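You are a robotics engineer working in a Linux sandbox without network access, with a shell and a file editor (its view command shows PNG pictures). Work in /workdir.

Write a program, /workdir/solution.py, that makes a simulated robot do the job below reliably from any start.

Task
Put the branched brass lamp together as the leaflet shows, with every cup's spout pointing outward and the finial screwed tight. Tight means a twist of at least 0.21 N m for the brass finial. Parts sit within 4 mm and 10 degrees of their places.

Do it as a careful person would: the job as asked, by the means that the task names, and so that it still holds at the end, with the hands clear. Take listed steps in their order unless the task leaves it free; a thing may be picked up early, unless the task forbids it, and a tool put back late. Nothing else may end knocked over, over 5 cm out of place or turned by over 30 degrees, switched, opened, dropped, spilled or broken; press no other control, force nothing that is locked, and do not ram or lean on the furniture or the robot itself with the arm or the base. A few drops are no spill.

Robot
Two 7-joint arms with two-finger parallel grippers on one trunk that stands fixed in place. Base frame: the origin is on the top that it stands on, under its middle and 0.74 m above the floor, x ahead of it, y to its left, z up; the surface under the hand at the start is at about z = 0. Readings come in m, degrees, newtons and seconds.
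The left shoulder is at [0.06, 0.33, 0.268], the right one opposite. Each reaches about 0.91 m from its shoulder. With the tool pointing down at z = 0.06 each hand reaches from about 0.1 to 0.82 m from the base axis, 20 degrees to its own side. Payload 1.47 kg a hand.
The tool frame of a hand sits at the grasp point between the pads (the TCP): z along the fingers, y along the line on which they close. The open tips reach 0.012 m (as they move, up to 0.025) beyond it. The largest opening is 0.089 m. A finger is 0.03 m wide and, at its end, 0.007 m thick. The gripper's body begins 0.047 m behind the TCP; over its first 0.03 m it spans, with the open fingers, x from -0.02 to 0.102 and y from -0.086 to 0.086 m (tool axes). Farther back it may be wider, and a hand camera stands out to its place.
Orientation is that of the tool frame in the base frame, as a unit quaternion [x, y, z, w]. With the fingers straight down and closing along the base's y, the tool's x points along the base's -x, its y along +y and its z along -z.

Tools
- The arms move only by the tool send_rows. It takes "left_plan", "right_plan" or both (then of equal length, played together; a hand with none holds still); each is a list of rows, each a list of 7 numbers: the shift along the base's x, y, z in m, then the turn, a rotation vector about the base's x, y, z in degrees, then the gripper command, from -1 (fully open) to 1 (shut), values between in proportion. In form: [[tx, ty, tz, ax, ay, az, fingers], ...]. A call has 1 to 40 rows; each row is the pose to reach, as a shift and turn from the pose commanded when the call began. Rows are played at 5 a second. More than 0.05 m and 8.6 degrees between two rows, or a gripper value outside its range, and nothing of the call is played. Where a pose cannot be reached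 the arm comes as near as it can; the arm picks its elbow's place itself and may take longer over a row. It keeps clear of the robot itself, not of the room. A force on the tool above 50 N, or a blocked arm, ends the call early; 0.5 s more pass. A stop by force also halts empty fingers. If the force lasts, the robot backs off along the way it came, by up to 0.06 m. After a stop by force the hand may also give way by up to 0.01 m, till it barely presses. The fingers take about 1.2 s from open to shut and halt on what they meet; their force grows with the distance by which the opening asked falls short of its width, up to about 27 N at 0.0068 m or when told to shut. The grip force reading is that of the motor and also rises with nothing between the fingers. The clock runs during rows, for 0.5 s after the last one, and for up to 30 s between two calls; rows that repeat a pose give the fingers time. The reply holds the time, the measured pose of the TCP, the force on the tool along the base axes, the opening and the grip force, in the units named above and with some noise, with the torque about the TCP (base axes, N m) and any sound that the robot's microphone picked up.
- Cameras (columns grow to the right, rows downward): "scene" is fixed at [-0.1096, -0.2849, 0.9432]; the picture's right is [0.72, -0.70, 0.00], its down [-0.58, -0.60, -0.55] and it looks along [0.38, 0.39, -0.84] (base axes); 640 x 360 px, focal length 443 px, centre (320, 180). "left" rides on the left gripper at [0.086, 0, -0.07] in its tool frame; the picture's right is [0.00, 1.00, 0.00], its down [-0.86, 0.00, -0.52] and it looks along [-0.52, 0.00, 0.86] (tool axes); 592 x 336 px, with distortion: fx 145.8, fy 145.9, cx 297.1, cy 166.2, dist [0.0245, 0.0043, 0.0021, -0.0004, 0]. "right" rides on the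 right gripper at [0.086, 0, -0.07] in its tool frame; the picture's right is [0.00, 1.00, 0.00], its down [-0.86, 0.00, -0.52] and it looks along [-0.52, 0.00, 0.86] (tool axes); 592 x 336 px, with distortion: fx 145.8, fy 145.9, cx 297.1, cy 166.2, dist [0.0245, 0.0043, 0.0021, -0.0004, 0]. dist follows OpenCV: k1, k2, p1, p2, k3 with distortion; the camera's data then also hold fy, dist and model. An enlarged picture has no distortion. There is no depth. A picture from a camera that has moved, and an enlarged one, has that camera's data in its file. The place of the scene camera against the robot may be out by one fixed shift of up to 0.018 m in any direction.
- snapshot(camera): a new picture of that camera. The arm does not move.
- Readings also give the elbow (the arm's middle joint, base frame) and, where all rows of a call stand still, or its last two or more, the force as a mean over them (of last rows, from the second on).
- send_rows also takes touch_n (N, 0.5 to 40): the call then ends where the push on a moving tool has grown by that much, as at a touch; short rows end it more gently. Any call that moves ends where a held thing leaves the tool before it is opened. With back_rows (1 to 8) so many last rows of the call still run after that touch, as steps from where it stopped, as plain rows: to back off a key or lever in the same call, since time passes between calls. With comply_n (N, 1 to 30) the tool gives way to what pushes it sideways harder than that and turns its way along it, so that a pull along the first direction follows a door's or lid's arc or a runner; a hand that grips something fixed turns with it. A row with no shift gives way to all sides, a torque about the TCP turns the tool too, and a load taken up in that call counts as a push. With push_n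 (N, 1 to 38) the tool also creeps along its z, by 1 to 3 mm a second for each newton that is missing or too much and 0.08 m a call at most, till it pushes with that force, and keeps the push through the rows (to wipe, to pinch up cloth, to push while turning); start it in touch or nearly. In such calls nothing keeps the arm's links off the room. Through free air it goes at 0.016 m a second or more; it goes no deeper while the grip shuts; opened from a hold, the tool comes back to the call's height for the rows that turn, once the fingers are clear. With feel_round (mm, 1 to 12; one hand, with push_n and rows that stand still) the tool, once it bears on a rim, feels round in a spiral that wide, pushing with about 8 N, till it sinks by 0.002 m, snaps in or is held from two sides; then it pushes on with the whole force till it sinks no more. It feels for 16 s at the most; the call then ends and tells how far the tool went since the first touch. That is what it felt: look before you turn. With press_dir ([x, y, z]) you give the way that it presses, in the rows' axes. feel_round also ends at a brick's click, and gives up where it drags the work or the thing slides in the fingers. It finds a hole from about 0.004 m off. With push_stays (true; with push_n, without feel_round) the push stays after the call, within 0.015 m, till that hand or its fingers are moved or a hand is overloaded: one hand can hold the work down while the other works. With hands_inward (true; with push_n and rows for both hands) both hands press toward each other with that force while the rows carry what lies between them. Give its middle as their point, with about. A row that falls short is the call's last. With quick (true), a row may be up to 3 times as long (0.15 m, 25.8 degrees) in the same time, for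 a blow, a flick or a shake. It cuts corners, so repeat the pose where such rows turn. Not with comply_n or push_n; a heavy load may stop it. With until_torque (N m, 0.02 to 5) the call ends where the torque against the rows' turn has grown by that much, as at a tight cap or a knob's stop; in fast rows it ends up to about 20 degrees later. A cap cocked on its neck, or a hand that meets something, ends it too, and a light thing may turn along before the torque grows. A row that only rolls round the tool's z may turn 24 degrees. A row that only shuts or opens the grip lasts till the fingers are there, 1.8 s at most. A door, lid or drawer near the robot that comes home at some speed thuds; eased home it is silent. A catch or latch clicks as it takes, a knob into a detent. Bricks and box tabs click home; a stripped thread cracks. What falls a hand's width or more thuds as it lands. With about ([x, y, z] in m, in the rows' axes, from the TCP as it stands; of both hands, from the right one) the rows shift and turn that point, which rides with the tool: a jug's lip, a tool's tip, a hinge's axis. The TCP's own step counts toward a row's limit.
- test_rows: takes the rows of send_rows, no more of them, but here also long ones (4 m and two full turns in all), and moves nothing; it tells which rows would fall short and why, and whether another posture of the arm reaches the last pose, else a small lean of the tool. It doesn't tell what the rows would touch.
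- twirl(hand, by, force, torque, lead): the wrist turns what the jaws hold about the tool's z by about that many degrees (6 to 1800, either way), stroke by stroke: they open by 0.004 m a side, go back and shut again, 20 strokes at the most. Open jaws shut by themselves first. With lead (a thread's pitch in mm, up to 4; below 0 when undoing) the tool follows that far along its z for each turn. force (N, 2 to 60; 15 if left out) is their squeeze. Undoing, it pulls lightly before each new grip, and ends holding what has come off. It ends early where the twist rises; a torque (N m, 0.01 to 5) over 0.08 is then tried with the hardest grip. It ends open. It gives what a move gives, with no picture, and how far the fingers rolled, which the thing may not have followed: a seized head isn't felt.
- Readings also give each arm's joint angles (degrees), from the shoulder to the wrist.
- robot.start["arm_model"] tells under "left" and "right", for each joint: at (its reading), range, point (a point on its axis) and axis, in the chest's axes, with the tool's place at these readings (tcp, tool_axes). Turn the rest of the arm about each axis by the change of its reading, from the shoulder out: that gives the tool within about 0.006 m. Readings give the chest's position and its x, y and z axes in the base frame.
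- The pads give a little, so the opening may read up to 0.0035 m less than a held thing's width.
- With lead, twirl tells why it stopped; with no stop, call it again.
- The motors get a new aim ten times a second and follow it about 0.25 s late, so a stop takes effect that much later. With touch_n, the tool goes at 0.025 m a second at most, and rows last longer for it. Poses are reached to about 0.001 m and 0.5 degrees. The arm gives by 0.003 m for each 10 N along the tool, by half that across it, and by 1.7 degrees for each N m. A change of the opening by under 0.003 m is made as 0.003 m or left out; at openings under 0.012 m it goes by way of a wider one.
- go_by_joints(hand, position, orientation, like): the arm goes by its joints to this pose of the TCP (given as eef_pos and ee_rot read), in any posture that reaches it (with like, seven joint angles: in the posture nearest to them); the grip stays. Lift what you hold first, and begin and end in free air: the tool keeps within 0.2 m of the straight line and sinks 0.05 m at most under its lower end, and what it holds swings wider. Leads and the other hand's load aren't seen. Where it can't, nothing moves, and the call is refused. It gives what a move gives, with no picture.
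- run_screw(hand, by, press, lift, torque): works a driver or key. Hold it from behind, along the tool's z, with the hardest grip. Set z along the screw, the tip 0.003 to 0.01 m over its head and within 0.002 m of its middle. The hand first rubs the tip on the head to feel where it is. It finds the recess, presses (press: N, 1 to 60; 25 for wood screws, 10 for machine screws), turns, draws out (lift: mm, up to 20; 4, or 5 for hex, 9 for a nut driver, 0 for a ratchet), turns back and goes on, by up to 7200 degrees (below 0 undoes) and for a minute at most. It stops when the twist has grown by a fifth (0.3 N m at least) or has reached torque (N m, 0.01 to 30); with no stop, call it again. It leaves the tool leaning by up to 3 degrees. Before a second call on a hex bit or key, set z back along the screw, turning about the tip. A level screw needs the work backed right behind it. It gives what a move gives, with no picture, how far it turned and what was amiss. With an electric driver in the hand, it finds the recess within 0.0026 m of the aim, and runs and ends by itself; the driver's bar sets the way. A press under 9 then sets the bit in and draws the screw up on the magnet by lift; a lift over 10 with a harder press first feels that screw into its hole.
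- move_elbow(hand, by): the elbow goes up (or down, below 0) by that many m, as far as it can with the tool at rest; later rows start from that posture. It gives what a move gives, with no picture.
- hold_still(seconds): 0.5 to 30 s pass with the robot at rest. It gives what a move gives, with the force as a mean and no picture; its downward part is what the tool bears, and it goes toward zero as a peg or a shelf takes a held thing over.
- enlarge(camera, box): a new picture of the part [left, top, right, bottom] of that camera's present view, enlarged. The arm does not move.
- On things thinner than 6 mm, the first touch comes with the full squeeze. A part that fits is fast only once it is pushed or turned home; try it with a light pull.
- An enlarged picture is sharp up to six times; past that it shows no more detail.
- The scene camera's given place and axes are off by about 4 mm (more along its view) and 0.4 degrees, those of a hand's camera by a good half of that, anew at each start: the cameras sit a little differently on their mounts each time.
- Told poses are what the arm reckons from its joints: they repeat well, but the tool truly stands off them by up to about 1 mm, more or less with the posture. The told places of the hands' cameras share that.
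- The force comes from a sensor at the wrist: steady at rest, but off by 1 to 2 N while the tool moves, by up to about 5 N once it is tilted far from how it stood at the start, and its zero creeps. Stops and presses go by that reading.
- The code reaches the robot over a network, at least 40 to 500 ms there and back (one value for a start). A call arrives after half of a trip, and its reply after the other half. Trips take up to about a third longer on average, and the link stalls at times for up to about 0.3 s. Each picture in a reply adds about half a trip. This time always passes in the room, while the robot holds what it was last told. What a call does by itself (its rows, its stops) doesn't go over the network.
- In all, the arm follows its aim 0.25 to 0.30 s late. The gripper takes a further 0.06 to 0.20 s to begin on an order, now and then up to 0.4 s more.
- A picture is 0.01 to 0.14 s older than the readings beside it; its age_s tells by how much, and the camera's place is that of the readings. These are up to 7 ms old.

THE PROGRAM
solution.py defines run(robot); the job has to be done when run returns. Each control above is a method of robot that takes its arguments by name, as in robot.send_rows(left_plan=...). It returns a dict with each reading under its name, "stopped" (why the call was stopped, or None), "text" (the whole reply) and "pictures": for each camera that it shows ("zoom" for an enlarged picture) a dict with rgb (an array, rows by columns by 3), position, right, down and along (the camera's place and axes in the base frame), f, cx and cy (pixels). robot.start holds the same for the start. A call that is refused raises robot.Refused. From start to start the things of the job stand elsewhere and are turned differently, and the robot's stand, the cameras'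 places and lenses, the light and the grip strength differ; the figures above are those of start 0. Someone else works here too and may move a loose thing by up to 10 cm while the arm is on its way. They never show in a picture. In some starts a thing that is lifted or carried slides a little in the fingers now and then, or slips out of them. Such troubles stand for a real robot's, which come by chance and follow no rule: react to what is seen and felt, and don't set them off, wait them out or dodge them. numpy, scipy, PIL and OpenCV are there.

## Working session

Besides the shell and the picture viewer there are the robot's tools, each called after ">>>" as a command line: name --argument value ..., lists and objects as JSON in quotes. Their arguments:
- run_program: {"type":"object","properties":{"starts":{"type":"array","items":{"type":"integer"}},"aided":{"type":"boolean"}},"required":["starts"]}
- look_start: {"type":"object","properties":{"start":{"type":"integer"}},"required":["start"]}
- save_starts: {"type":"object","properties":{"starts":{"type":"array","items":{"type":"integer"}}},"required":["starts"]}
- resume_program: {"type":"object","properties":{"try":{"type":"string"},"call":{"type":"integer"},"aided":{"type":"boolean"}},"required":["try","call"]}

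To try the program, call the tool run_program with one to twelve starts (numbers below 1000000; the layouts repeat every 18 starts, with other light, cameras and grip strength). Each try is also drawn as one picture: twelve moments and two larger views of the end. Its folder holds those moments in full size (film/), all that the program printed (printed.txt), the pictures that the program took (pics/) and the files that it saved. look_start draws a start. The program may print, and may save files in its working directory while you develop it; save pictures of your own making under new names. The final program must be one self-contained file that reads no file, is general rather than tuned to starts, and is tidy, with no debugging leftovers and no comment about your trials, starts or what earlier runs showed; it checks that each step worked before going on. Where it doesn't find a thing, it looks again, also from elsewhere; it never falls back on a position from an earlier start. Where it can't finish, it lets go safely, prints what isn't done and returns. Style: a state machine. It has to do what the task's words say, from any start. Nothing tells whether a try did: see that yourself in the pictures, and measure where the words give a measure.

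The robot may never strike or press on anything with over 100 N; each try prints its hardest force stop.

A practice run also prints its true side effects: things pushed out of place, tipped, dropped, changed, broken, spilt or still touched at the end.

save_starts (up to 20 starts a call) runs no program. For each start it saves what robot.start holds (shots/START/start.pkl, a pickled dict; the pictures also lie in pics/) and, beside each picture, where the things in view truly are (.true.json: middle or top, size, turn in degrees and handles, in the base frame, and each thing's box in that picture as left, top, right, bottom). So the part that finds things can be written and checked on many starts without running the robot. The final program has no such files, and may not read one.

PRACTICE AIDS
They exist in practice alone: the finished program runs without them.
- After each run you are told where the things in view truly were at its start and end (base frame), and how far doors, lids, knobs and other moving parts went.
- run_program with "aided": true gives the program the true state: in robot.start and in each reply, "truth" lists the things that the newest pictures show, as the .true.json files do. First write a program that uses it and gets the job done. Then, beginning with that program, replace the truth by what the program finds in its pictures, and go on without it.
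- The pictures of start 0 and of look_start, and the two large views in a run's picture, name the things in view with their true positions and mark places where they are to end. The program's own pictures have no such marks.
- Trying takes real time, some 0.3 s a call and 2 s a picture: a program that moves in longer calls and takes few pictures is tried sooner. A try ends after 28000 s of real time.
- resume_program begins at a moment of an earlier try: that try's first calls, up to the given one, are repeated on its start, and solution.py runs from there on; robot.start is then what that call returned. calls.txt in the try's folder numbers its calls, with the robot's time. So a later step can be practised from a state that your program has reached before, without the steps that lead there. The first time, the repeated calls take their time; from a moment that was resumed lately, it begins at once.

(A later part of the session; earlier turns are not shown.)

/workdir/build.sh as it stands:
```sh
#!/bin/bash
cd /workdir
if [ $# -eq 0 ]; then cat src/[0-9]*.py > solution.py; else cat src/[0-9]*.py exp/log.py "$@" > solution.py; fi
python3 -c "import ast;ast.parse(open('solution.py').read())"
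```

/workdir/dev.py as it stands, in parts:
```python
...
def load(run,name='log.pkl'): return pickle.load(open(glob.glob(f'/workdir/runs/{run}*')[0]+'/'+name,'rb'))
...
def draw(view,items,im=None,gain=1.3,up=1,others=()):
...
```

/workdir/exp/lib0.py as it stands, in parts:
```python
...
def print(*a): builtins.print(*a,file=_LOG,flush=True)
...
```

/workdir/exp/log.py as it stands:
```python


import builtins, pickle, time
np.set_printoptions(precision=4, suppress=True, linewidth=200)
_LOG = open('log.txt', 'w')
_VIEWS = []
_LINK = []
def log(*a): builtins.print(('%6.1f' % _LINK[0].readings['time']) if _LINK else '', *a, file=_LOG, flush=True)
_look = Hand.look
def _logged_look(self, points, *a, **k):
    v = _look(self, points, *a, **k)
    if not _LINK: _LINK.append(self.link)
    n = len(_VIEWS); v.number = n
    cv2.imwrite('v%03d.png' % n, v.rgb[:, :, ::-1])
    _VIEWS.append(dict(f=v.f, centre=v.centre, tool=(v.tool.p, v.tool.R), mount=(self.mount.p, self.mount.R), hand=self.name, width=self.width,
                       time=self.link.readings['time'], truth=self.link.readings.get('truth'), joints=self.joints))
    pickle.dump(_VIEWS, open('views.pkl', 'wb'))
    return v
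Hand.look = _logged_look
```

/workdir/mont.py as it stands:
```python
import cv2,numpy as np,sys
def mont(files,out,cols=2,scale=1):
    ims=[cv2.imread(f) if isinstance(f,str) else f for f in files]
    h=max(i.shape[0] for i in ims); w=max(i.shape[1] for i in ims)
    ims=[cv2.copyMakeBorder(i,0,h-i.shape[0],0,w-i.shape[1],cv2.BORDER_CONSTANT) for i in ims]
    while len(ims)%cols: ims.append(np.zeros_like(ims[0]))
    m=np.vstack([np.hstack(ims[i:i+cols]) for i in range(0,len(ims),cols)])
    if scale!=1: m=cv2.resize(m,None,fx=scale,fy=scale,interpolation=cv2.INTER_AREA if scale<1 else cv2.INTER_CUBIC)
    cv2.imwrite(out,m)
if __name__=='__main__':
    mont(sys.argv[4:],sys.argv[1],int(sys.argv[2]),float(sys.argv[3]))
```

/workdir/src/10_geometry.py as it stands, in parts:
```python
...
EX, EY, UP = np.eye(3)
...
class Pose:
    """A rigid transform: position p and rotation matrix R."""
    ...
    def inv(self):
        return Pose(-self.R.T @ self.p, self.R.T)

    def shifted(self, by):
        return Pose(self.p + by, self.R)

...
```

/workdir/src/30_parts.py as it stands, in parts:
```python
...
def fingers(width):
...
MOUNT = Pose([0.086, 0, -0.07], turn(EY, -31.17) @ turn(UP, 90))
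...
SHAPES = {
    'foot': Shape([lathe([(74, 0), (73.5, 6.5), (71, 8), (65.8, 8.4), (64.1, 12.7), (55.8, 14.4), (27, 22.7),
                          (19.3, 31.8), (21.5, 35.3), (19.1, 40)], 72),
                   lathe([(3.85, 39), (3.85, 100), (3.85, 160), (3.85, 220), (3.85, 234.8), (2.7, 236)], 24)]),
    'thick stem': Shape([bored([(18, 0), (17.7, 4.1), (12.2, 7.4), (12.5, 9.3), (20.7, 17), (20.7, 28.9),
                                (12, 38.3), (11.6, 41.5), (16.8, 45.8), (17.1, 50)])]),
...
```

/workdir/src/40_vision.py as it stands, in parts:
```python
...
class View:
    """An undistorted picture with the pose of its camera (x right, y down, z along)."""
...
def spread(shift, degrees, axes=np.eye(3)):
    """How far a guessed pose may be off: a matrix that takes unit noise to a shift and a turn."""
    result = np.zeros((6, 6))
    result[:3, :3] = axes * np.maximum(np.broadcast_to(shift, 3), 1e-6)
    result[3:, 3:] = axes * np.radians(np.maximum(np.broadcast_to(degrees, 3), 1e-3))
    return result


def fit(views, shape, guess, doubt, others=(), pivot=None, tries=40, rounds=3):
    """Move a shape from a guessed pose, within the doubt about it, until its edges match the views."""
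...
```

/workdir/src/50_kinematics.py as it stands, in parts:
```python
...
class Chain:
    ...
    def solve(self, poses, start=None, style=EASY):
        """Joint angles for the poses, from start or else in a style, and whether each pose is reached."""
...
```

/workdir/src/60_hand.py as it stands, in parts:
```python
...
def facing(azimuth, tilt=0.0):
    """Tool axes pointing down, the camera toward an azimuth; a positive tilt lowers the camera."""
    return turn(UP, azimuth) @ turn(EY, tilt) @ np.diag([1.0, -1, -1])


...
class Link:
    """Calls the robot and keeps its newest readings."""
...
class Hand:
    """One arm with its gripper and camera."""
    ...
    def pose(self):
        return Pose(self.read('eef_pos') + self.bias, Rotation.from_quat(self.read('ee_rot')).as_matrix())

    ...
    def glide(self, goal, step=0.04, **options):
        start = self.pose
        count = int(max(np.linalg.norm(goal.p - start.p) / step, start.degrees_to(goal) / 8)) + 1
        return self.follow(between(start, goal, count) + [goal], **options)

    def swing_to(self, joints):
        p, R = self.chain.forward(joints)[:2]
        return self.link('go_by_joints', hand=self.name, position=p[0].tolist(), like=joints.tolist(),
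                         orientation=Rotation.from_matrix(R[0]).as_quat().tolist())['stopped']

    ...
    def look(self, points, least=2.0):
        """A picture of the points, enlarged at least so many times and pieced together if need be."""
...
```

View /workdir/m0.png

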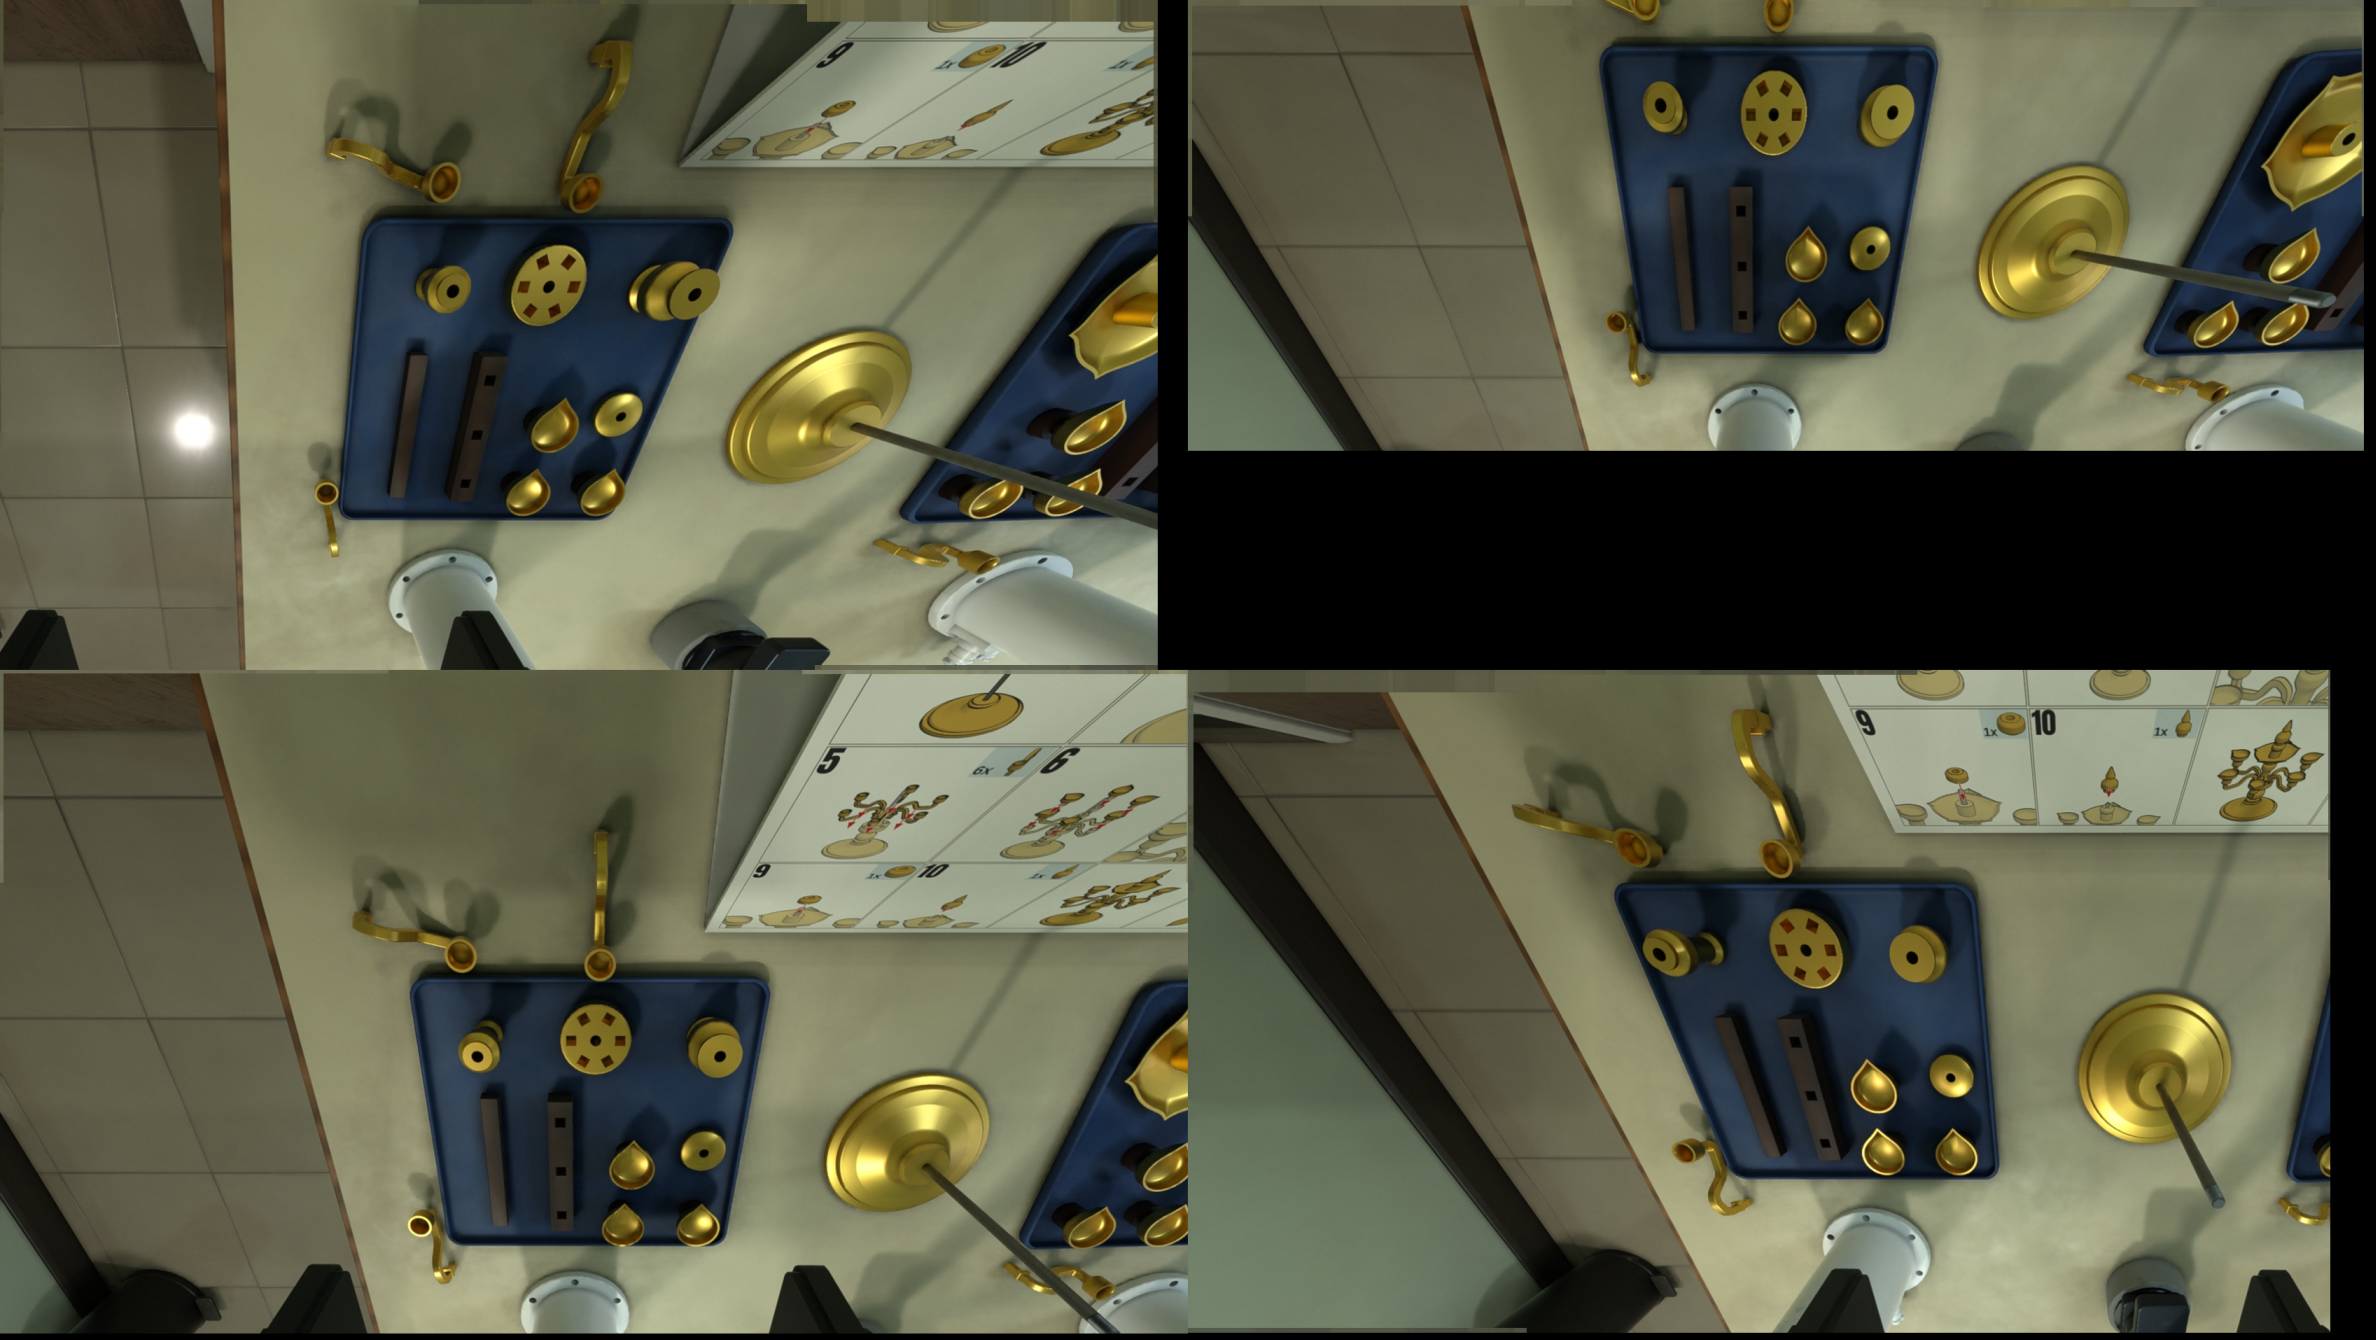

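View /workdir/m1.png

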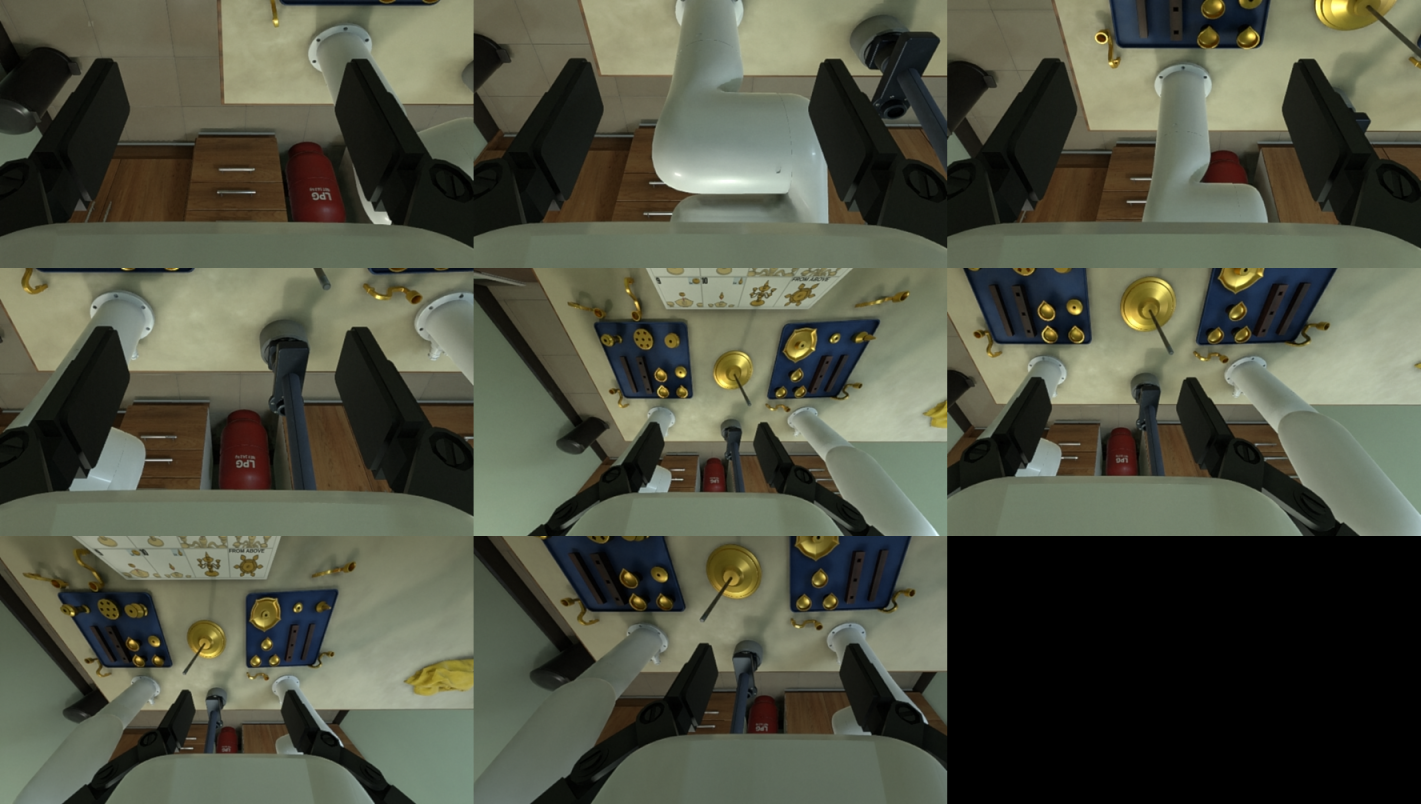

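```bash
cd /workdir; cat > exp/e6.py <<'E'
def run(robot):
    link=Link(robot); _LINK.append(link); H=[Hand(link,n) for n in ('left','right')]
    F=np.array([t for k in ('truth',) for t in robot.start[k] if 'foot' in t['name']][0]['centre'])*[1,1,0]
    for h in H:
        h.glide(h.pose.shifted(UP*0.06))
    def go(h,p,az=0,tilt=0):
        q,ok=h.chain.solve([Pose(p,facing(az,tilt))]); s=h.swing_to(q[0]); log(h.name,p,ok,np.round(q[0]),h.joints,s)
    for h in H:
        p=h.pose; h.glide(Pose([min(p.p[0],.5),p.p[1],.39],p.R))
    for h in sorted(H,key=lambda h:-h.side*h.pose.p[1]):
        go(h,[.36,h.side*.55,.4],h.side*165)
    for h in H:
        s=h.side
        h.look(h.pose([(x,y,z) for x in (-.018,.018) for y in (-.06,.06) for z in (-.03,.015)]))
        h.look(np.array([(x,y,z) for x in (.42,.68) for y in (-.2,.3) for z in (0,.28)]),1)
        area=np.array([(x,s*y,0) for x in (.05,.62) for y in (-.06,.68)])
        for c in [(.5,.52),(.36,.32),(.5,.1)]:
            go(h,[c[0]-.086,s*c[1],.38])
            h.look(area,3.3)
        for az in (0,-115,115):
            go(h,F+[0,s*.03,.36],s*az)
            h.look(F+np.array([(x,y,0) for x in (-.08,.08) for y in (-.08,.08)]))
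        go(h,[.36,s*.6,.4],s*40)
E
./build.sh exp/e6.py
```

```text
(no output)
```

>>> run_program --starts '[2,5,8,11,12,17]' --aided true

```text
start 2: the program ran to its end; ended at 70 s after 58 calls; force stops 0; side effects: none; picture: runs/010_start2/film.png
truly, at the start (base frame, m): brass lamp foot middle [0.31, 0.11, 0.118], turned -76.0 degrees; thick brass stem middle [0.435, 0.27, 0.029], turned -90.0 degrees; brass hub middle [0.438, 0.365, 0.014], turned -90.0 degrees; slim brass stem middle [0.438, 0.455, 0.034], turned -90.0 degrees; wide brass ring middle [0.33, 0.262, 0.011], turned -90.0 degrees; brass oil dish middle [0.422, -0.15, 0.016], turned -90.0 degrees; small brass bead middle [0.438, -0.255, 0.012], turned -90.0 degrees; lamp arm middle [0.238, -0.336, 0.014], turned -25.0 degrees; oil cup middle [0.26, -0.195, 0.02], turned 0.0 degrees; lamp arm middle [0.298, -0.042, 0.018], turned -22.0 degrees; oil cup middle [0.26, -0.122, 0.02], turned 0.0 degrees; lamp arm middle [0.369, -0.337, 0.022], turned -127.0 degrees; oil cup middle [0.327, -0.16, 0.02], turned 0.0 degrees; lamp arm middle [0.187, 0.491, 0.019], turned -174.0 degrees; oil cup middle [0.26, 0.335, 0.02], turned 0.0 degrees; lamp arm middle [0.362, 0.416, 0.026], turned 59.0 degrees
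truly, at the end (base frame, m): brass lamp foot middle [0.31, 0.11, 0.118], turned -76.0 degrees; thick brass stem middle [0.435, 0.27, 0.029], turned -90.0 degrees; brass hub middle [0.438, 0.365, 0.014], turned -90.0 degrees; slim brass stem middle [0.438, 0.455, 0.034], turned -90.0 degrees; wide brass ring middle [0.33, 0.262, 0.011], turned -90.0 degrees; brass oil dish middle [0.422, -0.15, 0.016], turned -90.0 degrees; small brass bead middle [0.438, -0.255, 0.012], turned -90.0 degrees; lamp arm middle [0.238, -0.336, 0.014], turned -25.0 degrees; oil cup middle [0.26, -0.195, 0.02], turned 0.0 degrees; lamp arm middle [0.298, -0.042, 0.018], turned -22.0 degrees; oil cup middle [0.26, -0.122, 0.02], turned 0.0 degrees; lamp arm middle [0.369, -0.337, 0.022], turned -127.0 degrees; oil cup middle [0.327, -0.16, 0.02], turned 0.0 degrees; lamp arm middle [0.187, 0.491, 0.019], turned -174.0 degrees; oil cup middle [0.26, 0.335, 0.02], turned 0.0 degrees; lamp arm middle [0.362, 0.416, 0.026], turned 59.0 degrees

start 5: the program ran to its end; ended at 67 s after 58 calls; force stops 0; side effects: none; picture: runs/010_start5/film.png
truly, at the start (base frame, m): brass lamp foot middle [0.308, 0.04, 0.118], turned -70.0 degrees; thick brass stem middle [0.434, 0.265, 0.029], turned -88.0 degrees; brass hub middle [0.434, 0.36, 0.014], turned -88.0 degrees; slim brass stem middle [0.431, 0.45, 0.034], turned -88.0 degrees; wide brass ring middle [0.33, 0.253, 0.011], turned -88.0 degrees; brass oil dish middle [0.422, -0.15, 0.016], turned -90.0 degrees; small brass bead middle [0.438, -0.255, 0.012], turned -90.0 degrees; lamp arm middle [0.536, -0.283, 0.018], turned 128.0 degrees; oil cup middle [0.26, -0.195, 0.02], turned 0.0 degrees; lamp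 arm middle [0.247, -0.304, 0.025], turned 58.0 degrees; oil cup middle [0.26, -0.122, 0.02], turned 0.0 degrees; lamp arm middle [0.438, -0.007, 0.018], turned -92.0 degrees; oil cup middle [0.327, -0.16, 0.02], turned 0.0 degrees; lamp arm middle [0.284, 0.511, 0.018], turned 2.0 degrees; oil cup middle [0.257, 0.324, 0.02], turned 2.0 degrees; lamp arm middle [0.418, 0.548, 0.018], turned -53.0 degrees
truly, at the end (base frame, m): brass lamp foot middle [0.308, 0.04, 0.118], turned -70.0 degrees; thick brass stem middle [0.434, 0.265, 0.029], turned -88.0 degrees; brass hub middle [0.434, 0.36, 0.014], turned -88.0 degrees; slim brass stem middle [0.431, 0.45, 0.034], turned -88.0 degrees; wide brass ring middle [0.33, 0.253, 0.011], turned -88.0 degrees; brass oil dish middle [0.422, -0.15, 0.016], turned -90.0 degrees; small brass bead middle [0.438, -0.255, 0.012], turned -90.0 degrees; lamp arm middle [0.536, -0.283, 0.018], turned 128.0 degrees; oil cup middle [0.26, -0.195, 0.02], turned 0.0 degrees; lamp arm middle [0.247, -0.304, 0.025], turned 58.0 degrees; oil cup middle [0.26, -0.122, 0.02], turned 0.0 degrees; lamp arm middle [0.438, -0.007, 0.018], turned -92.0 degrees; oil cup middle [0.327, -0.16, 0.02], turned 0.0 degrees; lamp arm middle [0.284, 0.511, 0.018], turned 2.0 degrees; oil cup middle [0.257, 0.324, 0.02], turned 2.0 degrees; lamp arm middle [0.418, 0.548, 0.018], turned -53.0 degrees

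start 8: the program ran to its end; ended at 89 s after 58 calls; force stops 0; side effects: none; picture: runs/010_start8/film.png
truly, at the start (base frame, m): brass lamp foot middle [0.362, 0.072, 0.118], turned -85.0 degrees; thick brass stem middle [0.435, 0.27, 0.029], turned -90.0 degrees; brass hub middle [0.438, 0.365, 0.014], turned -90.0 degrees; slim brass stem middle [0.438, 0.455, 0.034], turned -90.0 degrees; wide brass ring middle [0.33, 0.262, 0.011], turned -90.0 degrees; brass oil dish middle [0.426, -0.144, 0.016], turned -87.0 degrees; small brass bead middle [0.447, -0.248, 0.012], turned -87.0 degrees; lamp arm middle [0.258, -0.357, 0.021], turned 117.0 degrees; oil cup middle [0.267, -0.197, 0.02], turned 3.0 degrees; lamp arm middle [0.327, -0.303, 0.025], turned 105.0 degrees; oil cup middle [0.264, -0.124, 0.02], turned 3.0 degrees; lamp arm middle [0.54, -0.334, 0.018], turned -34.0 degrees; oil cup middle [0.332, -0.159, 0.02], turned 3.0 degrees; lamp arm middle [0.28, 0.477, 0.018], turned 68.0 degrees; oil cup middle [0.26, 0.335, 0.02], turned 0.0 degrees; lamp arm middle [0.505, 0.452, 0.018], turned 107.0 degrees
truly, at the end (base frame, m): brass lamp foot middle [0.362, 0.072, 0.118], turned -85.0 degrees; thick brass stem middle [0.435, 0.27, 0.029], turned -90.0 degrees; brass hub middle [0.438, 0.365, 0.014], turned -90.0 degrees; slim brass stem middle [0.438, 0.455, 0.034], turned -90.0 degrees; wide brass ring middle [0.33, 0.262, 0.011], turned -90.0 degrees; brass oil dish middle [0.426, -0.144, 0.016], turned -87.0 degrees; small brass bead middle [0.447, -0.248, 0.012], turned -87.0 degrees; lamp arm middle [0.258, -0.357, 0.021], turned 117.0 degrees; oil cup middle [0.267, -0.197, 0.02], turned 3.0 degrees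; lamp arm middle [0.327, -0.303, 0.025], turned 105.0 degrees; oil cup middle [0.264, -0.124, 0.02], turned 3.0 degrees; lamp arm middle [0.54, -0.334, 0.018], turned -34.0 degrees; oil cup middle [0.332, -0.159, 0.02], turned 3.0 degrees; lamp arm middle [0.28, 0.477, 0.018], turned 68.0 degrees; oil cup middle [0.26, 0.335, 0.02], turned 0.0 degrees; lamp arm middle [0.505, 0.452, 0.018], turned 107.0 degrees

start 11: the program ran to its end; ended at 65 s after 58 calls; force stops 0; side effects: none; picture: runs/010_start11/film.png
truly, at the start (base frame, m): brass lamp foot middle [0.361, 0.054, 0.118], turned -54.0 degrees; thick brass stem middle [0.422, 0.244, 0.029], turned -93.0 degrees; brass hub middle [0.429, 0.339, 0.014], turned -93.0 degrees; slim brass stem middle [0.434, 0.429, 0.034], turned -93.0 degrees; wide brass ring middle [0.316, 0.242, 0.011], turned -93.0 degrees; brass oil dish middle [0.415, -0.133, 0.016], turned -86.0 degrees; small brass bead middle [0.438, -0.237, 0.012], turned -86.0 degrees; lamp arm middle [0.282, -0.366, 0.018], turned 1.0 degrees; oil cup middle [0.257, -0.189, 0.02], turned 4.0 degrees; lamp arm middle [0.436, -0.362, 0.022], turned -164.0 degrees; oil cup middle [0.252, -0.116, 0.02], turned 4.0 degrees; lamp arm middle [0.279, -0.286, 0.016], turned 168.0 degrees; oil cup middle [0.321, -0.149, 0.02], turned 4.0 degrees; lamp arm middle [0.181, 0.448, 0.019], turned 169.0 degrees; oil cup middle [0.25, 0.318, 0.02], turned -3.0 degrees; lamp arm middle [0.376, 0.532, 0.018], turned -132.0 degrees
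truly, at the end (base frame, m): brass lamp foot middle [0.361, 0.054, 0.118], turned -54.0 degrees; thick brass stem middle [0.422, 0.244, 0.029], turned -93.0 degrees; brass hub middle [0.429, 0.339, 0.014], turned -93.0 degrees; slim brass stem middle [0.434, 0.429, 0.034], turned -93.0 degrees; wide brass ring middle [0.316, 0.242, 0.011], turned -93.0 degrees; brass oil dish middle [0.415, -0.133, 0.016], turned -86.0 degrees; small brass bead middle [0.438, -0.237, 0.012], turned -86.0 degrees; lamp arm middle [0.282, -0.366, 0.018], turned 1.0 degrees; oil cup middle [0.257, -0.189, 0.02], turned 4.0 degrees; lamp arm middle [0.436, -0.362, 0.022], turned -164.0 degrees; oil cup middle [0.252, -0.116, 0.02], turned 4.0 degrees; lamp arm middle [0.279, -0.286, 0.016], turned 168.0 degrees; oil cup middle [0.321, -0.149, 0.02], turned 4.0 degrees; lamp arm middle [0.181, 0.448, 0.019], turned 169.0 degrees; oil cup middle [0.25, 0.318, 0.02], turned -3.0 degrees; lamp arm middle [0.376, 0.532, 0.018], turned -132.0 degrees

start 12: the program ran to its end; ended at 94 s after 58 calls; force stops 0; side effects: none; picture: runs/010_start12/film.png
truly, at the start (base frame, m): brass lamp foot middle [0.336, 0.062, 0.118], turned -86.0 degrees; thick brass stem middle [0.432, 0.257, 0.029], turned -88.0 degrees; brass hub middle [0.432, 0.352, 0.014], turned -88.0 degrees; slim brass stem middle [0.43, 0.442, 0.034], turned -88.0 degrees; wide brass ring middle [0.327, 0.246, 0.011], turned -88.0 degrees; brass oil dish middle [0.422, -0.15, 0.016], turned -90.0 degrees; small brass bead middle [0.438, -0.255, 0.012], turned -90.0 degrees; lamp arm middle [0.26, -0.345, 0.03], turned 75.0 degrees; oil cup middle [0.26, -0.195, 0.02], turned 0.0 degrees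; lamp arm middle [0.315, -0.297, 0.034], turned -90.0 degrees; oil cup middle [0.26, -0.122, 0.02], turned 0.0 degrees; lamp arm middle [0.172, -0.272, 0.009], turned -16.0 degrees; oil cup middle [0.327, -0.16, 0.02], turned 0.0 degrees; lamp arm middle [0.293, 0.509, 0.011], turned 64.0 degrees; oil cup middle [0.255, 0.317, 0.02], turned 2.0 degrees; lamp arm middle [0.414, 0.522, 0.019], turned 122.0 degrees
truly, at the end (base frame, m): brass lamp foot middle [0.336, 0.062, 0.118], turned -86.0 degrees; thick brass stem middle [0.432, 0.257, 0.029], turned -88.0 degrees; brass hub middle [0.432, 0.352, 0.014], turned -88.0 degrees; slim brass stem middle [0.43, 0.442, 0.034], turned -88.0 degrees; wide brass ring middle [0.327, 0.246, 0.011], turned -88.0 degrees; brass oil dish middle [0.422, -0.15, 0.016], turned -90.0 degrees; small brass bead middle [0.438, -0.255, 0.012], turned -90.0 degrees; lamp arm middle [0.26, -0.345, 0.03], turned 75.0 degrees; oil cup middle [0.26, -0.195, 0.02], turned 0.0 degrees; lamp arm middle [0.315, -0.297, 0.034], turned -90.0 degrees; oil cup middle [0.26, -0.122, 0.02], turned 0.0 degrees; lamp arm middle [0.172, -0.272, 0.009], turned -16.0 degrees; oil cup middle [0.327, -0.16, 0.02], turned 0.0 degrees; lamp arm middle [0.293, 0.509, 0.011], turned 64.0 degrees; oil cup middle [0.255, 0.317, 0.02], turned 2.0 degrees; lamp arm middle [0.414, 0.522, 0.019], turned 122.0 degrees

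start 17: the program ran to its end; ended at 77 s after 58 calls; force stops 0; side effects: none; picture: runs/010_start17/film.png
truly, at the start (base frame, m): brass lamp foot middle [0.288, 0.014, 0.118], turned -115.0 degrees; thick brass stem middle [0.401, 0.216, 0.029], turned -90.0 degrees; brass hub middle [0.404, 0.311, 0.014], turned -90.0 degrees; slim brass stem middle [0.404, 0.401, 0.034], turned -90.0 degrees; wide brass ring middle [0.296, 0.208, 0.011], turned -90.0 degrees; brass oil dish middle [0.38, -0.171, 0.016], turned -92.0 degrees; small brass bead middle [0.393, -0.276, 0.012], turned -92.0 degrees; lamp arm middle [0.466, -0.273, 0.019], turned -25.0 degrees; oil cup middle [0.217, -0.211, 0.02], turned -2.0 degrees; lamp arm middle [0.094, -0.208, 0.018], turned -2.0 degrees; oil cup middle [0.219, -0.138, 0.02], turned -2.0 degrees; lamp arm middle [0.394, -0.376, 0.017], turned 168.0 degrees; oil cup middle [0.285, -0.178, 0.02], turned -2.0 degrees; lamp arm middle [0.472, 0.356, 0.018], turned 75.0 degrees; oil cup middle [0.226, 0.281, 0.02], turned 0.0 degrees; lamp arm middle [0.354, 0.495, 0.018], turned -141.0 degrees
truly, at the end (base frame, m): brass lamp foot middle [0.288, 0.014, 0.118], turned -115.0 degrees; thick brass stem middle [0.401, 0.216, 0.029], turned -90.0 degrees; brass hub middle [0.404, 0.311, 0.014], turned -90.0 degrees; slim brass stem middle [0.404, 0.401, 0.034], turned -90.0 degrees; wide brass ring middle [0.296, 0.208, 0.011], turned -90.0 degrees; brass oil dish middle [0.38, -0.171, 0.016], turned -92.0 degrees; small brass bead middle [0.393, -0.276, 0.012], turned -92.0 degrees; lamp arm middle [0.466, -0.273, 0.019], turned -25.0 degrees; oil cup middle [0.217, -0.211, 0.02], turned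 -2.0 degrees; lamp arm middle [0.094, -0.208, 0.018], turned -2.0 degrees; oil cup middle [0.219, -0.138, 0.02], turned -2.0 degrees; lamp arm middle [0.394, -0.376, 0.017], turned 168.0 degrees; oil cup middle [0.285, -0.178, 0.02], turned -2.0 degrees; lamp arm middle [0.472, 0.356, 0.018], turned 75.0 degrees; oil cup middle [0.226, 0.281, 0.02], turned 0.0 degrees; lamp arm middle [0.354, 0.495, 0.018], turned -141.0 degrees
```

```bash
cd /workdir; cat >> dev.py <<'E'
def views(run,start=None):
    d=glob.glob(f'/workdir/runs/{run}*' if start is None else f'/workdir/runs/{run}_start{start}')[0]
    out=[]
    for n,l in enumerate(pickle.load(open(d+'/views.pkl','rb'))):
        tool=Pose(*l['tool']); v=View(cv2.imread(d+'/v%03d.png'%n)[:,:,::-1].copy(),l['f'],l['centre'],tool*Pose(*l['mount']),[(fingers(l['width']),tool)])
        v.tool=tool; v.info=l; v.number=n; out.append(v)
    return out
def truths(s):
    import json
    d={}
    for f in glob.glob(f'/workdir/shots/{s%18}/pics/*.true.json'):
        for t in json.load(open(f))['things']: d[(t['name'],tuple(t['centre']))]=t
    return list(d.values())
E
cat > t10.py <<'E'
from dev import *
ims=[]
for s in (2,5,8,11,12,17):
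    V=views('010',s); F=np.array([t for t in truths(s) if 'foot' in t['name']][0]['centre'])*[1,1,0]
    for k in (0,8):
        v=V[k]; v.beside=[]; w=v.info['width']
        f=fit([v],fingers(w),v.tool,spread([.003,.003,.005],[.1,.1,.3],v.camera.R),tries=100)
        mount=f.pose.inv()*v.camera; C=MOUNT.inv()*mount
        if s in(2,8,12): ims.append(draw(v,[(fingers(w),f.pose)]))
        print(s,v.info['hand'],C.p*1e3,Rotation.from_matrix(C.R).as_rotvec(degrees=True),round(f.found,2),f.count, np.sqrt((f.spread**2).sum(1))*[1e3,1e3,1e3,57,57,57])
        A=[];b=[];P=[]
        for u in V[k+5:k+8]:
            u.camera=u.tool*mount
            g=fit([u],SHAPES['foot'],Pose(F),spread(.004,[.5,.5,0]),pivot=F)
            print('    ',(g.pose.p-F)*1e3,round(g.pose.tilt,2),round(g.found,2),np.sqrt((g.spread**2).sum(1))*[1e3,1e3,1e3,57,57,57])
            A.append(np.c_[np.eye(3),np.cross(g.pose.p-u.tool.p,u.tool.R.T).T]); b.append(g.pose.p)
        A=np.vstack(A+[np.c_[np.zeros((3,3)),np.eye(3)*.1]]); b=np.concatenate(b+[np.zeros(3)])
        x=np.linalg.lstsq(A,b,rcond=None)[0]; print('  =>',(x[:3]-F)*1e3,np.degrees(x[3:]),'res',(A@x-b)[:9]*1e3)
mont(ims,'m0.png',3)
E
python3 t10.py
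```

```text
2 left [-1.881   1.8428  2.4914] [-0.0042  0.008   0.0775] 0.74 152 [0.1042 0.0816 0.0975 0.0866 0.0967 0.1289]
     [-0.5811  0.4171 -2.2159] 0.13 0.97 [0.1558 0.1302 0.6227 0.1314 0.2744 0.001 ]
     [ 1.1186  1.8014 -2.161 ] 0.15 0.98 [0.1656 0.164  0.7624 0.1507 0.1316 0.001 ]
     [ 1.91   -0.7245 -2.3641] 0.12 0.99 [0.166  0.231  0.7869 0.3155 0.148  0.001 ]
  => [ 0.8856  0.5125 -2.2529] [0.0424 0.2192 0.001 ] res [ 0.0852 -0.178  -0.0097  0.1079  0.0804 -0.2002 -0.1931  0.0976  0.2099]
2 right [-1.3567  3.929  -0.1591] [ 0.0037  0.0102 -0.0061] 0.77 157 [0.1019 0.0777 0.099  0.0884 0.0967 0.1279]
     [ 1.1519 -0.3389 -1.2396] 0.25 0.96 [0.1621 0.1289 0.6291 0.1249 0.2781 0.001 ]
     [ 0.7036  2.6777 -1.0733] 0.41 0.98 [0.1676 0.16   0.764  0.1527 0.1556 0.001 ]
     [-1.5659  0.3246 -2.42  ] 0.28 0.99 [0.1639 0.2339 0.8048 0.3228 0.1408 0.001 ]
  => [ 0.0363  0.9527 -1.5784] [ 0.1938 -0.192   0.0013] res [ 0.0946  0.0709 -0.4378 -0.0718 -0.1121 -0.3598 -0.0228  0.0412  0.7976]
5 left [-0.5842  1.1034  1.1409] [-0.0072  0.0009 -0.0806] 0.72 152 [0.1102 0.0836 0.1029 0.0883 0.0967 0.1298]
     [-2.1746 -2.6939 -1.7408] 0.22 0.96 [0.1559 0.1308 0.6273 0.1304 0.2811 0.001 ]
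     [-0.441   0.4946 -2.2547] 0.21 0.97 [0.1665 0.1658 0.7726 0.1503 0.1158 0.001 ]
     [ 2.2076 -3.1029 -1.315 ] 0.29 1.0 [0.1685 0.2379 0.7929 0.317  0.1469 0.001 ]
  => [-0.032  -1.7037 -1.7894] [0.1918 0.3208 0.0007] res [ 0.1223 -0.2224  0.0672  0.1689  0.1477  0.2811 -0.2912  0.0747 -0.3483]
5 right [ 1.0049 -0.2095  6.6581] [ 0.0141 -0.0127  0.0189] 0.77 146 [0.1045 0.0819 0.093  0.0848 0.0965 0.1297]
     [-0.1381  0.125  -0.0615] 0.12 0.98 [0.1521 0.1276 0.6002 0.1269 0.267  0.001 ]
     [ 1.3919 -0.7564 -0.2362] 0.09 0.98 [0.1629 0.1609 0.7487 0.1439 0.1314 0.001 ]
     [ 1.1774  1.6306 -0.9918] 0.03 0.97 [0.1659 0.2321 0.7869 0.3215 0.149  0.001 ]
  => [ 0.8691  0.3414 -0.433 ] [ 0.0229  0.1781 -0.    ] res [-0.1141  0.0688 -0.3821  0.0809  0.1407 -0.2701  0.0331 -0.2095  0.6522]
8 left [1.0674 0.4744 0.6739] [-0.0063  0.014  -0.0115] 0.68 154 [0.1111 0.085  0.108  0.0886 0.0971 0.1328]
     [-1.6943  0.0109 -2.065 ] 0.07 0.94 [0.1589 0.1293 0.6327 0.1243 0.2847 0.001 ]
     [-0.4148  0.5228 -1.9749] 0.08 0.99 [0.1685 0.1649 0.7778 0.1508 0.1322 0.001 ]
     [-0.8895 -1.0405 -1.7984] 0.03 1.0 [0.1654 0.2352 0.7897 0.3169 0.1455 0.001 ]
  => [-0.9587 -0.1805 -1.9472] [-0.036   0.1243  0.0001] res [-0.0509  0.0354  0.1019 -0.0056 -0.0884 -0.0205  0.0565  0.0529 -0.0814]
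8 right [ 0.7214  0.942  -3.2059] [ 0.0116 -0.0048 -0.0045] 0.66 157 [0.1194 0.0863 0.1471 0.1014 0.0984 0.1463]
     [-0.2371  1.2267 -0.4692] 0.18 0.97 [0.1614 0.1336 0.633  0.133  0.2773 0.001 ]
     [ 0.1579 -0.6546 -0.4783] 0.12 0.98 [0.1678 0.1678 0.7845 0.153  0.1359 0.001 ]
     [ 1.7446  1.6175 -1.9153] 0.1 0.95 [0.1708 0.2458 0.8303 0.327  0.1526 0.001 ]
  => [ 0.6067  0.691  -0.9613] [-0.1135  0.1584 -0.001 ] res [-0.1528  0.1789 -0.4273  0.2173  0.1392 -0.5817 -0.0645 -0.3181  1.009 ]
11 left [-0.4446 -3.2472 -0.8327] [-0.0033  0.005   0.1085] 0.75 157 [0.1081 0.0794 0.1003 0.0831 0.0967 0.1302]
     [-0.8355 -1.4197 -1.4307] 0.09 0.97 [0.1627 0.1308 0.6417 0.1298 0.2849 0.001 ]
     [-0.9161 -0.3241 -1.7494] 0.13 0.98 [0.1687 0.1678 0.7838 0.1548 0.1295 0.001 ]
     [ 0.4191 -1.0341 -1.5878] 0.11 1.0 [0.169  0.2428 0.7958 0.3177 0.1497 0.001 ]
  => [-0.4234 -0.8923 -1.5936] [ 0.0996  0.0624 -0.0008] res [ 0.0194 -0.1006 -0.1082  0.0882  0.0529  0.1046 -0.1076  0.0477  0.0036]
11 right [-1.4726 -1.122   3.4202] [-0.0116 -0.0134  0.0981] 0.8 152 [0.101  0.0777 0.0858 0.0799 0.0957 0.1251]
     [-0.1995  1.302  -0.1853] 0.14 0.97 [0.1562 0.1285 0.6135 0.1295 0.2762 0.001 ]
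     [ 0.8641 -0.4493 -0.5503] 0.1 0.98 [0.1662 0.162  0.7619 0.1452 0.1306 0.001 ]
     [ 1.755   1.9304 -1.6931] 0.16 0.97 [0.1667 0.2413 0.804  0.3281 0.1455 0.001 ]
  => [ 0.8648  0.9024 -0.8158] [-0.0728  0.1803  0.0014] res [-0.0702  0.062  -0.5865  0.0638  0.1282 -0.3663  0.0064 -0.1902  0.9528]
12 left [1.5558 0.5936 5.2247] [ 0.0091 -0.0323 -0.1392] 0.76 150 [0.0987 0.0801 0.0886 0.0798 0.096  0.1273]
     [-0.9416  0.8885 -1.6422] 0.25 0.93 [0.1525 0.1278 0.6195 0.1257 0.2843 0.001 ]
     [ 1.5044  0.6422 -1.8855] 0.28 0.97 [0.1697 0.1616 0.7627 0.1514 0.1566 0.001 ]
     [ 0.2484 -1.7    -1.5384] 0.07 0.99 [0.1641 0.2325 0.7789 0.3167 0.1433 0.001 ]
  => [ 0.3361 -0.0988 -1.6911] [-0.127   0.1994  0.0006] res [ 0.021  -0.1844 -0.1131  0.0924  0.0619  0.139  -0.1133  0.1225 -0.0259]
12 right [ 2.3554  1.4546 -1.8685] [ 0.006  -0.0116 -0.1683] 0.68 154 [0.1152 0.0864 0.1417 0.0975 0.0981 0.1372]
     [ 0.3207 -0.6731 -0.967 ] 0.11 0.95 [0.1598 0.1339 0.6377 0.1359 0.2762 0.001 ]
     [ 2.4664 -1.3068 -1.1963] 0.14 0.98 [0.1677 0.1666 0.7837 0.1534 0.1341 0.001 ]
     [ 1.7778  0.8286 -2.3959] 0.1 0.98 [0.1709 0.2399 0.8202 0.325  0.1563 0.001 ]
  => [ 1.5824 -0.3696 -1.5213] [0.0502 0.1826 0.0011] res [ 0.1089 -0.0091 -0.5807 -0.1103  0.0254 -0.3946  0.0014 -0.0163  0.9753]
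17 left [ 2.7171  2.2957 -2.3001] [-0.0085 -0.0069 -0.2615] 0.76 153 [0.1137 0.0841 0.1129 0.0888 0.0972 0.1314]
     [-0.2471  0.5882 -1.8488] 0.1 0.95 [0.1578 0.1298 0.6362 0.1228 0.2869 0.001 ]
     [ 0.4825  1.2244 -2.1116] 0.05 0.95 [0.1719 0.1667 0.7843 0.166  0.1329 0.001 ]
     [ 0.7193  0.2104 -1.9535] 0.13 0.99 [0.1661 0.24   0.8055 0.322  0.1417 0.001 ]
  => [ 0.3468  0.6796 -1.9723] [0.0182 0.0891 0.0001] res [ 0.0311 -0.0228 -0.1134 -0.0002  0.0152  0.093  -0.0309  0.0076  0.0204]
17 right [0.3475 2.0907 8.2616] [0.0228 0.0021 0.1275] 0.8 141 [0.0955 0.0773 0.0782 0.0768 0.0954 0.1251]
     [-0.8982 -0.0903 -1.304 ] 0.23 0.94 [0.1601 0.1294 0.6208 0.1275 0.2766 0.001 ]
     [-0.0412 -1.1232 -0.8838] 0.1 0.98 [0.1619 0.1578 0.7343 0.1434 0.1267 0.001 ]
     [-0.0169  0.1074 -1.9393] 0.15 0.93 [0.1633 0.2259 0.7804 0.323  0.1393 0.001 ]
  => [-0.2869 -0.3774 -1.3778] [-0.0218  0.0957  0.    ] res [ 0.0074 -0.1474 -0.0598 -0.1166  0.1404 -0.5432  0.1092  0.007   0.603 ]
```

View /workdir/m0.png

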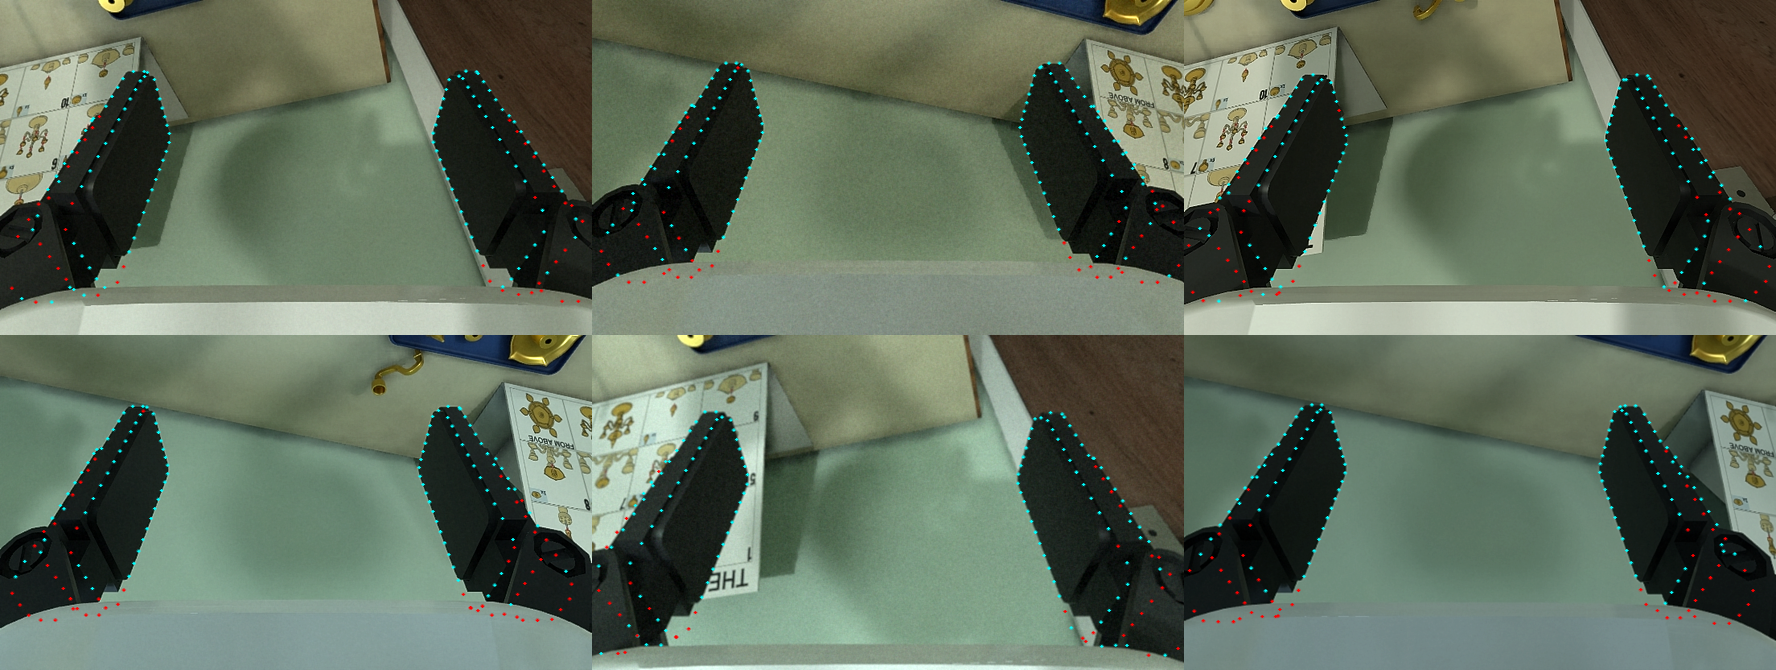

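```bash
cd /workdir; cat > t10.py <<'E'
from dev import *
ims=[]
for s,k in ((2,4),(2,12),(8,4),(8,10),(11,12),(12,3),(17,11),(5,10)):
    v=views('010',s)[k]
    t=np.log(cv2.GaussianBlur(v.rgb.astype(np.float32),(0,0),0.7)+6)
    y=(0.6*t[...,0]+0.4*t[...,1])-t[...,2]
    print(s,k,v.rgb.shape,np.percentile(y,[2,10,30,50,70,90,97,99]))
    im=cv2.applyColorMap(np.clip((y+1)/3*255,0,255).astype(np.uint8),cv2.COLORMAP_TURBO)
    ims+=[cv2.resize(v.rgb[:,:,::-1],(640,400),interpolation=cv2.INTER_AREA),cv2.resize(im,(640,400),interpolation=cv2.INTER_AREA)]
mont(ims,'m0.png',4,.75)
E
python3 t10.py
```

```text
2 4 (646, 1126, 3) [-0.6432 -0.3974  0.1291  0.196   0.2551  0.3507  1.0118  1.1919]
2 12 (650, 1135, 3) [-0.6828  0.0445  0.1507  0.1892  0.2262  0.4717  1.1067  1.3549]
8 4 (646, 1125, 3) [-0.6274 -0.4198  0.1245  0.2154  0.2634  0.3738  1.0568  1.2536]
8 10 (646, 1126, 3) [-0.7903 -0.5195  0.0345  0.0731  0.1105  0.1613  1.0285  1.25  ]
11 12 (650, 1133, 3) [-0.6239  0.0647  0.1776  0.2156  0.2541  0.7184  1.1632  1.3705]
12 3 (643, 1678, 3) [-0.7451 -0.6239  0.0838  0.1218  0.1558  0.666   1.0479  1.3133]
17 11 (641, 1673, 3) [-0.7142 -0.5948  0.069   0.1028  0.1649  0.6365  1.1217  1.3383]
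5 10 (647, 1126, 3) [-0.669  -0.3889  0.1158  0.1697  0.2133  0.2999  1.1472  1.3875]
```

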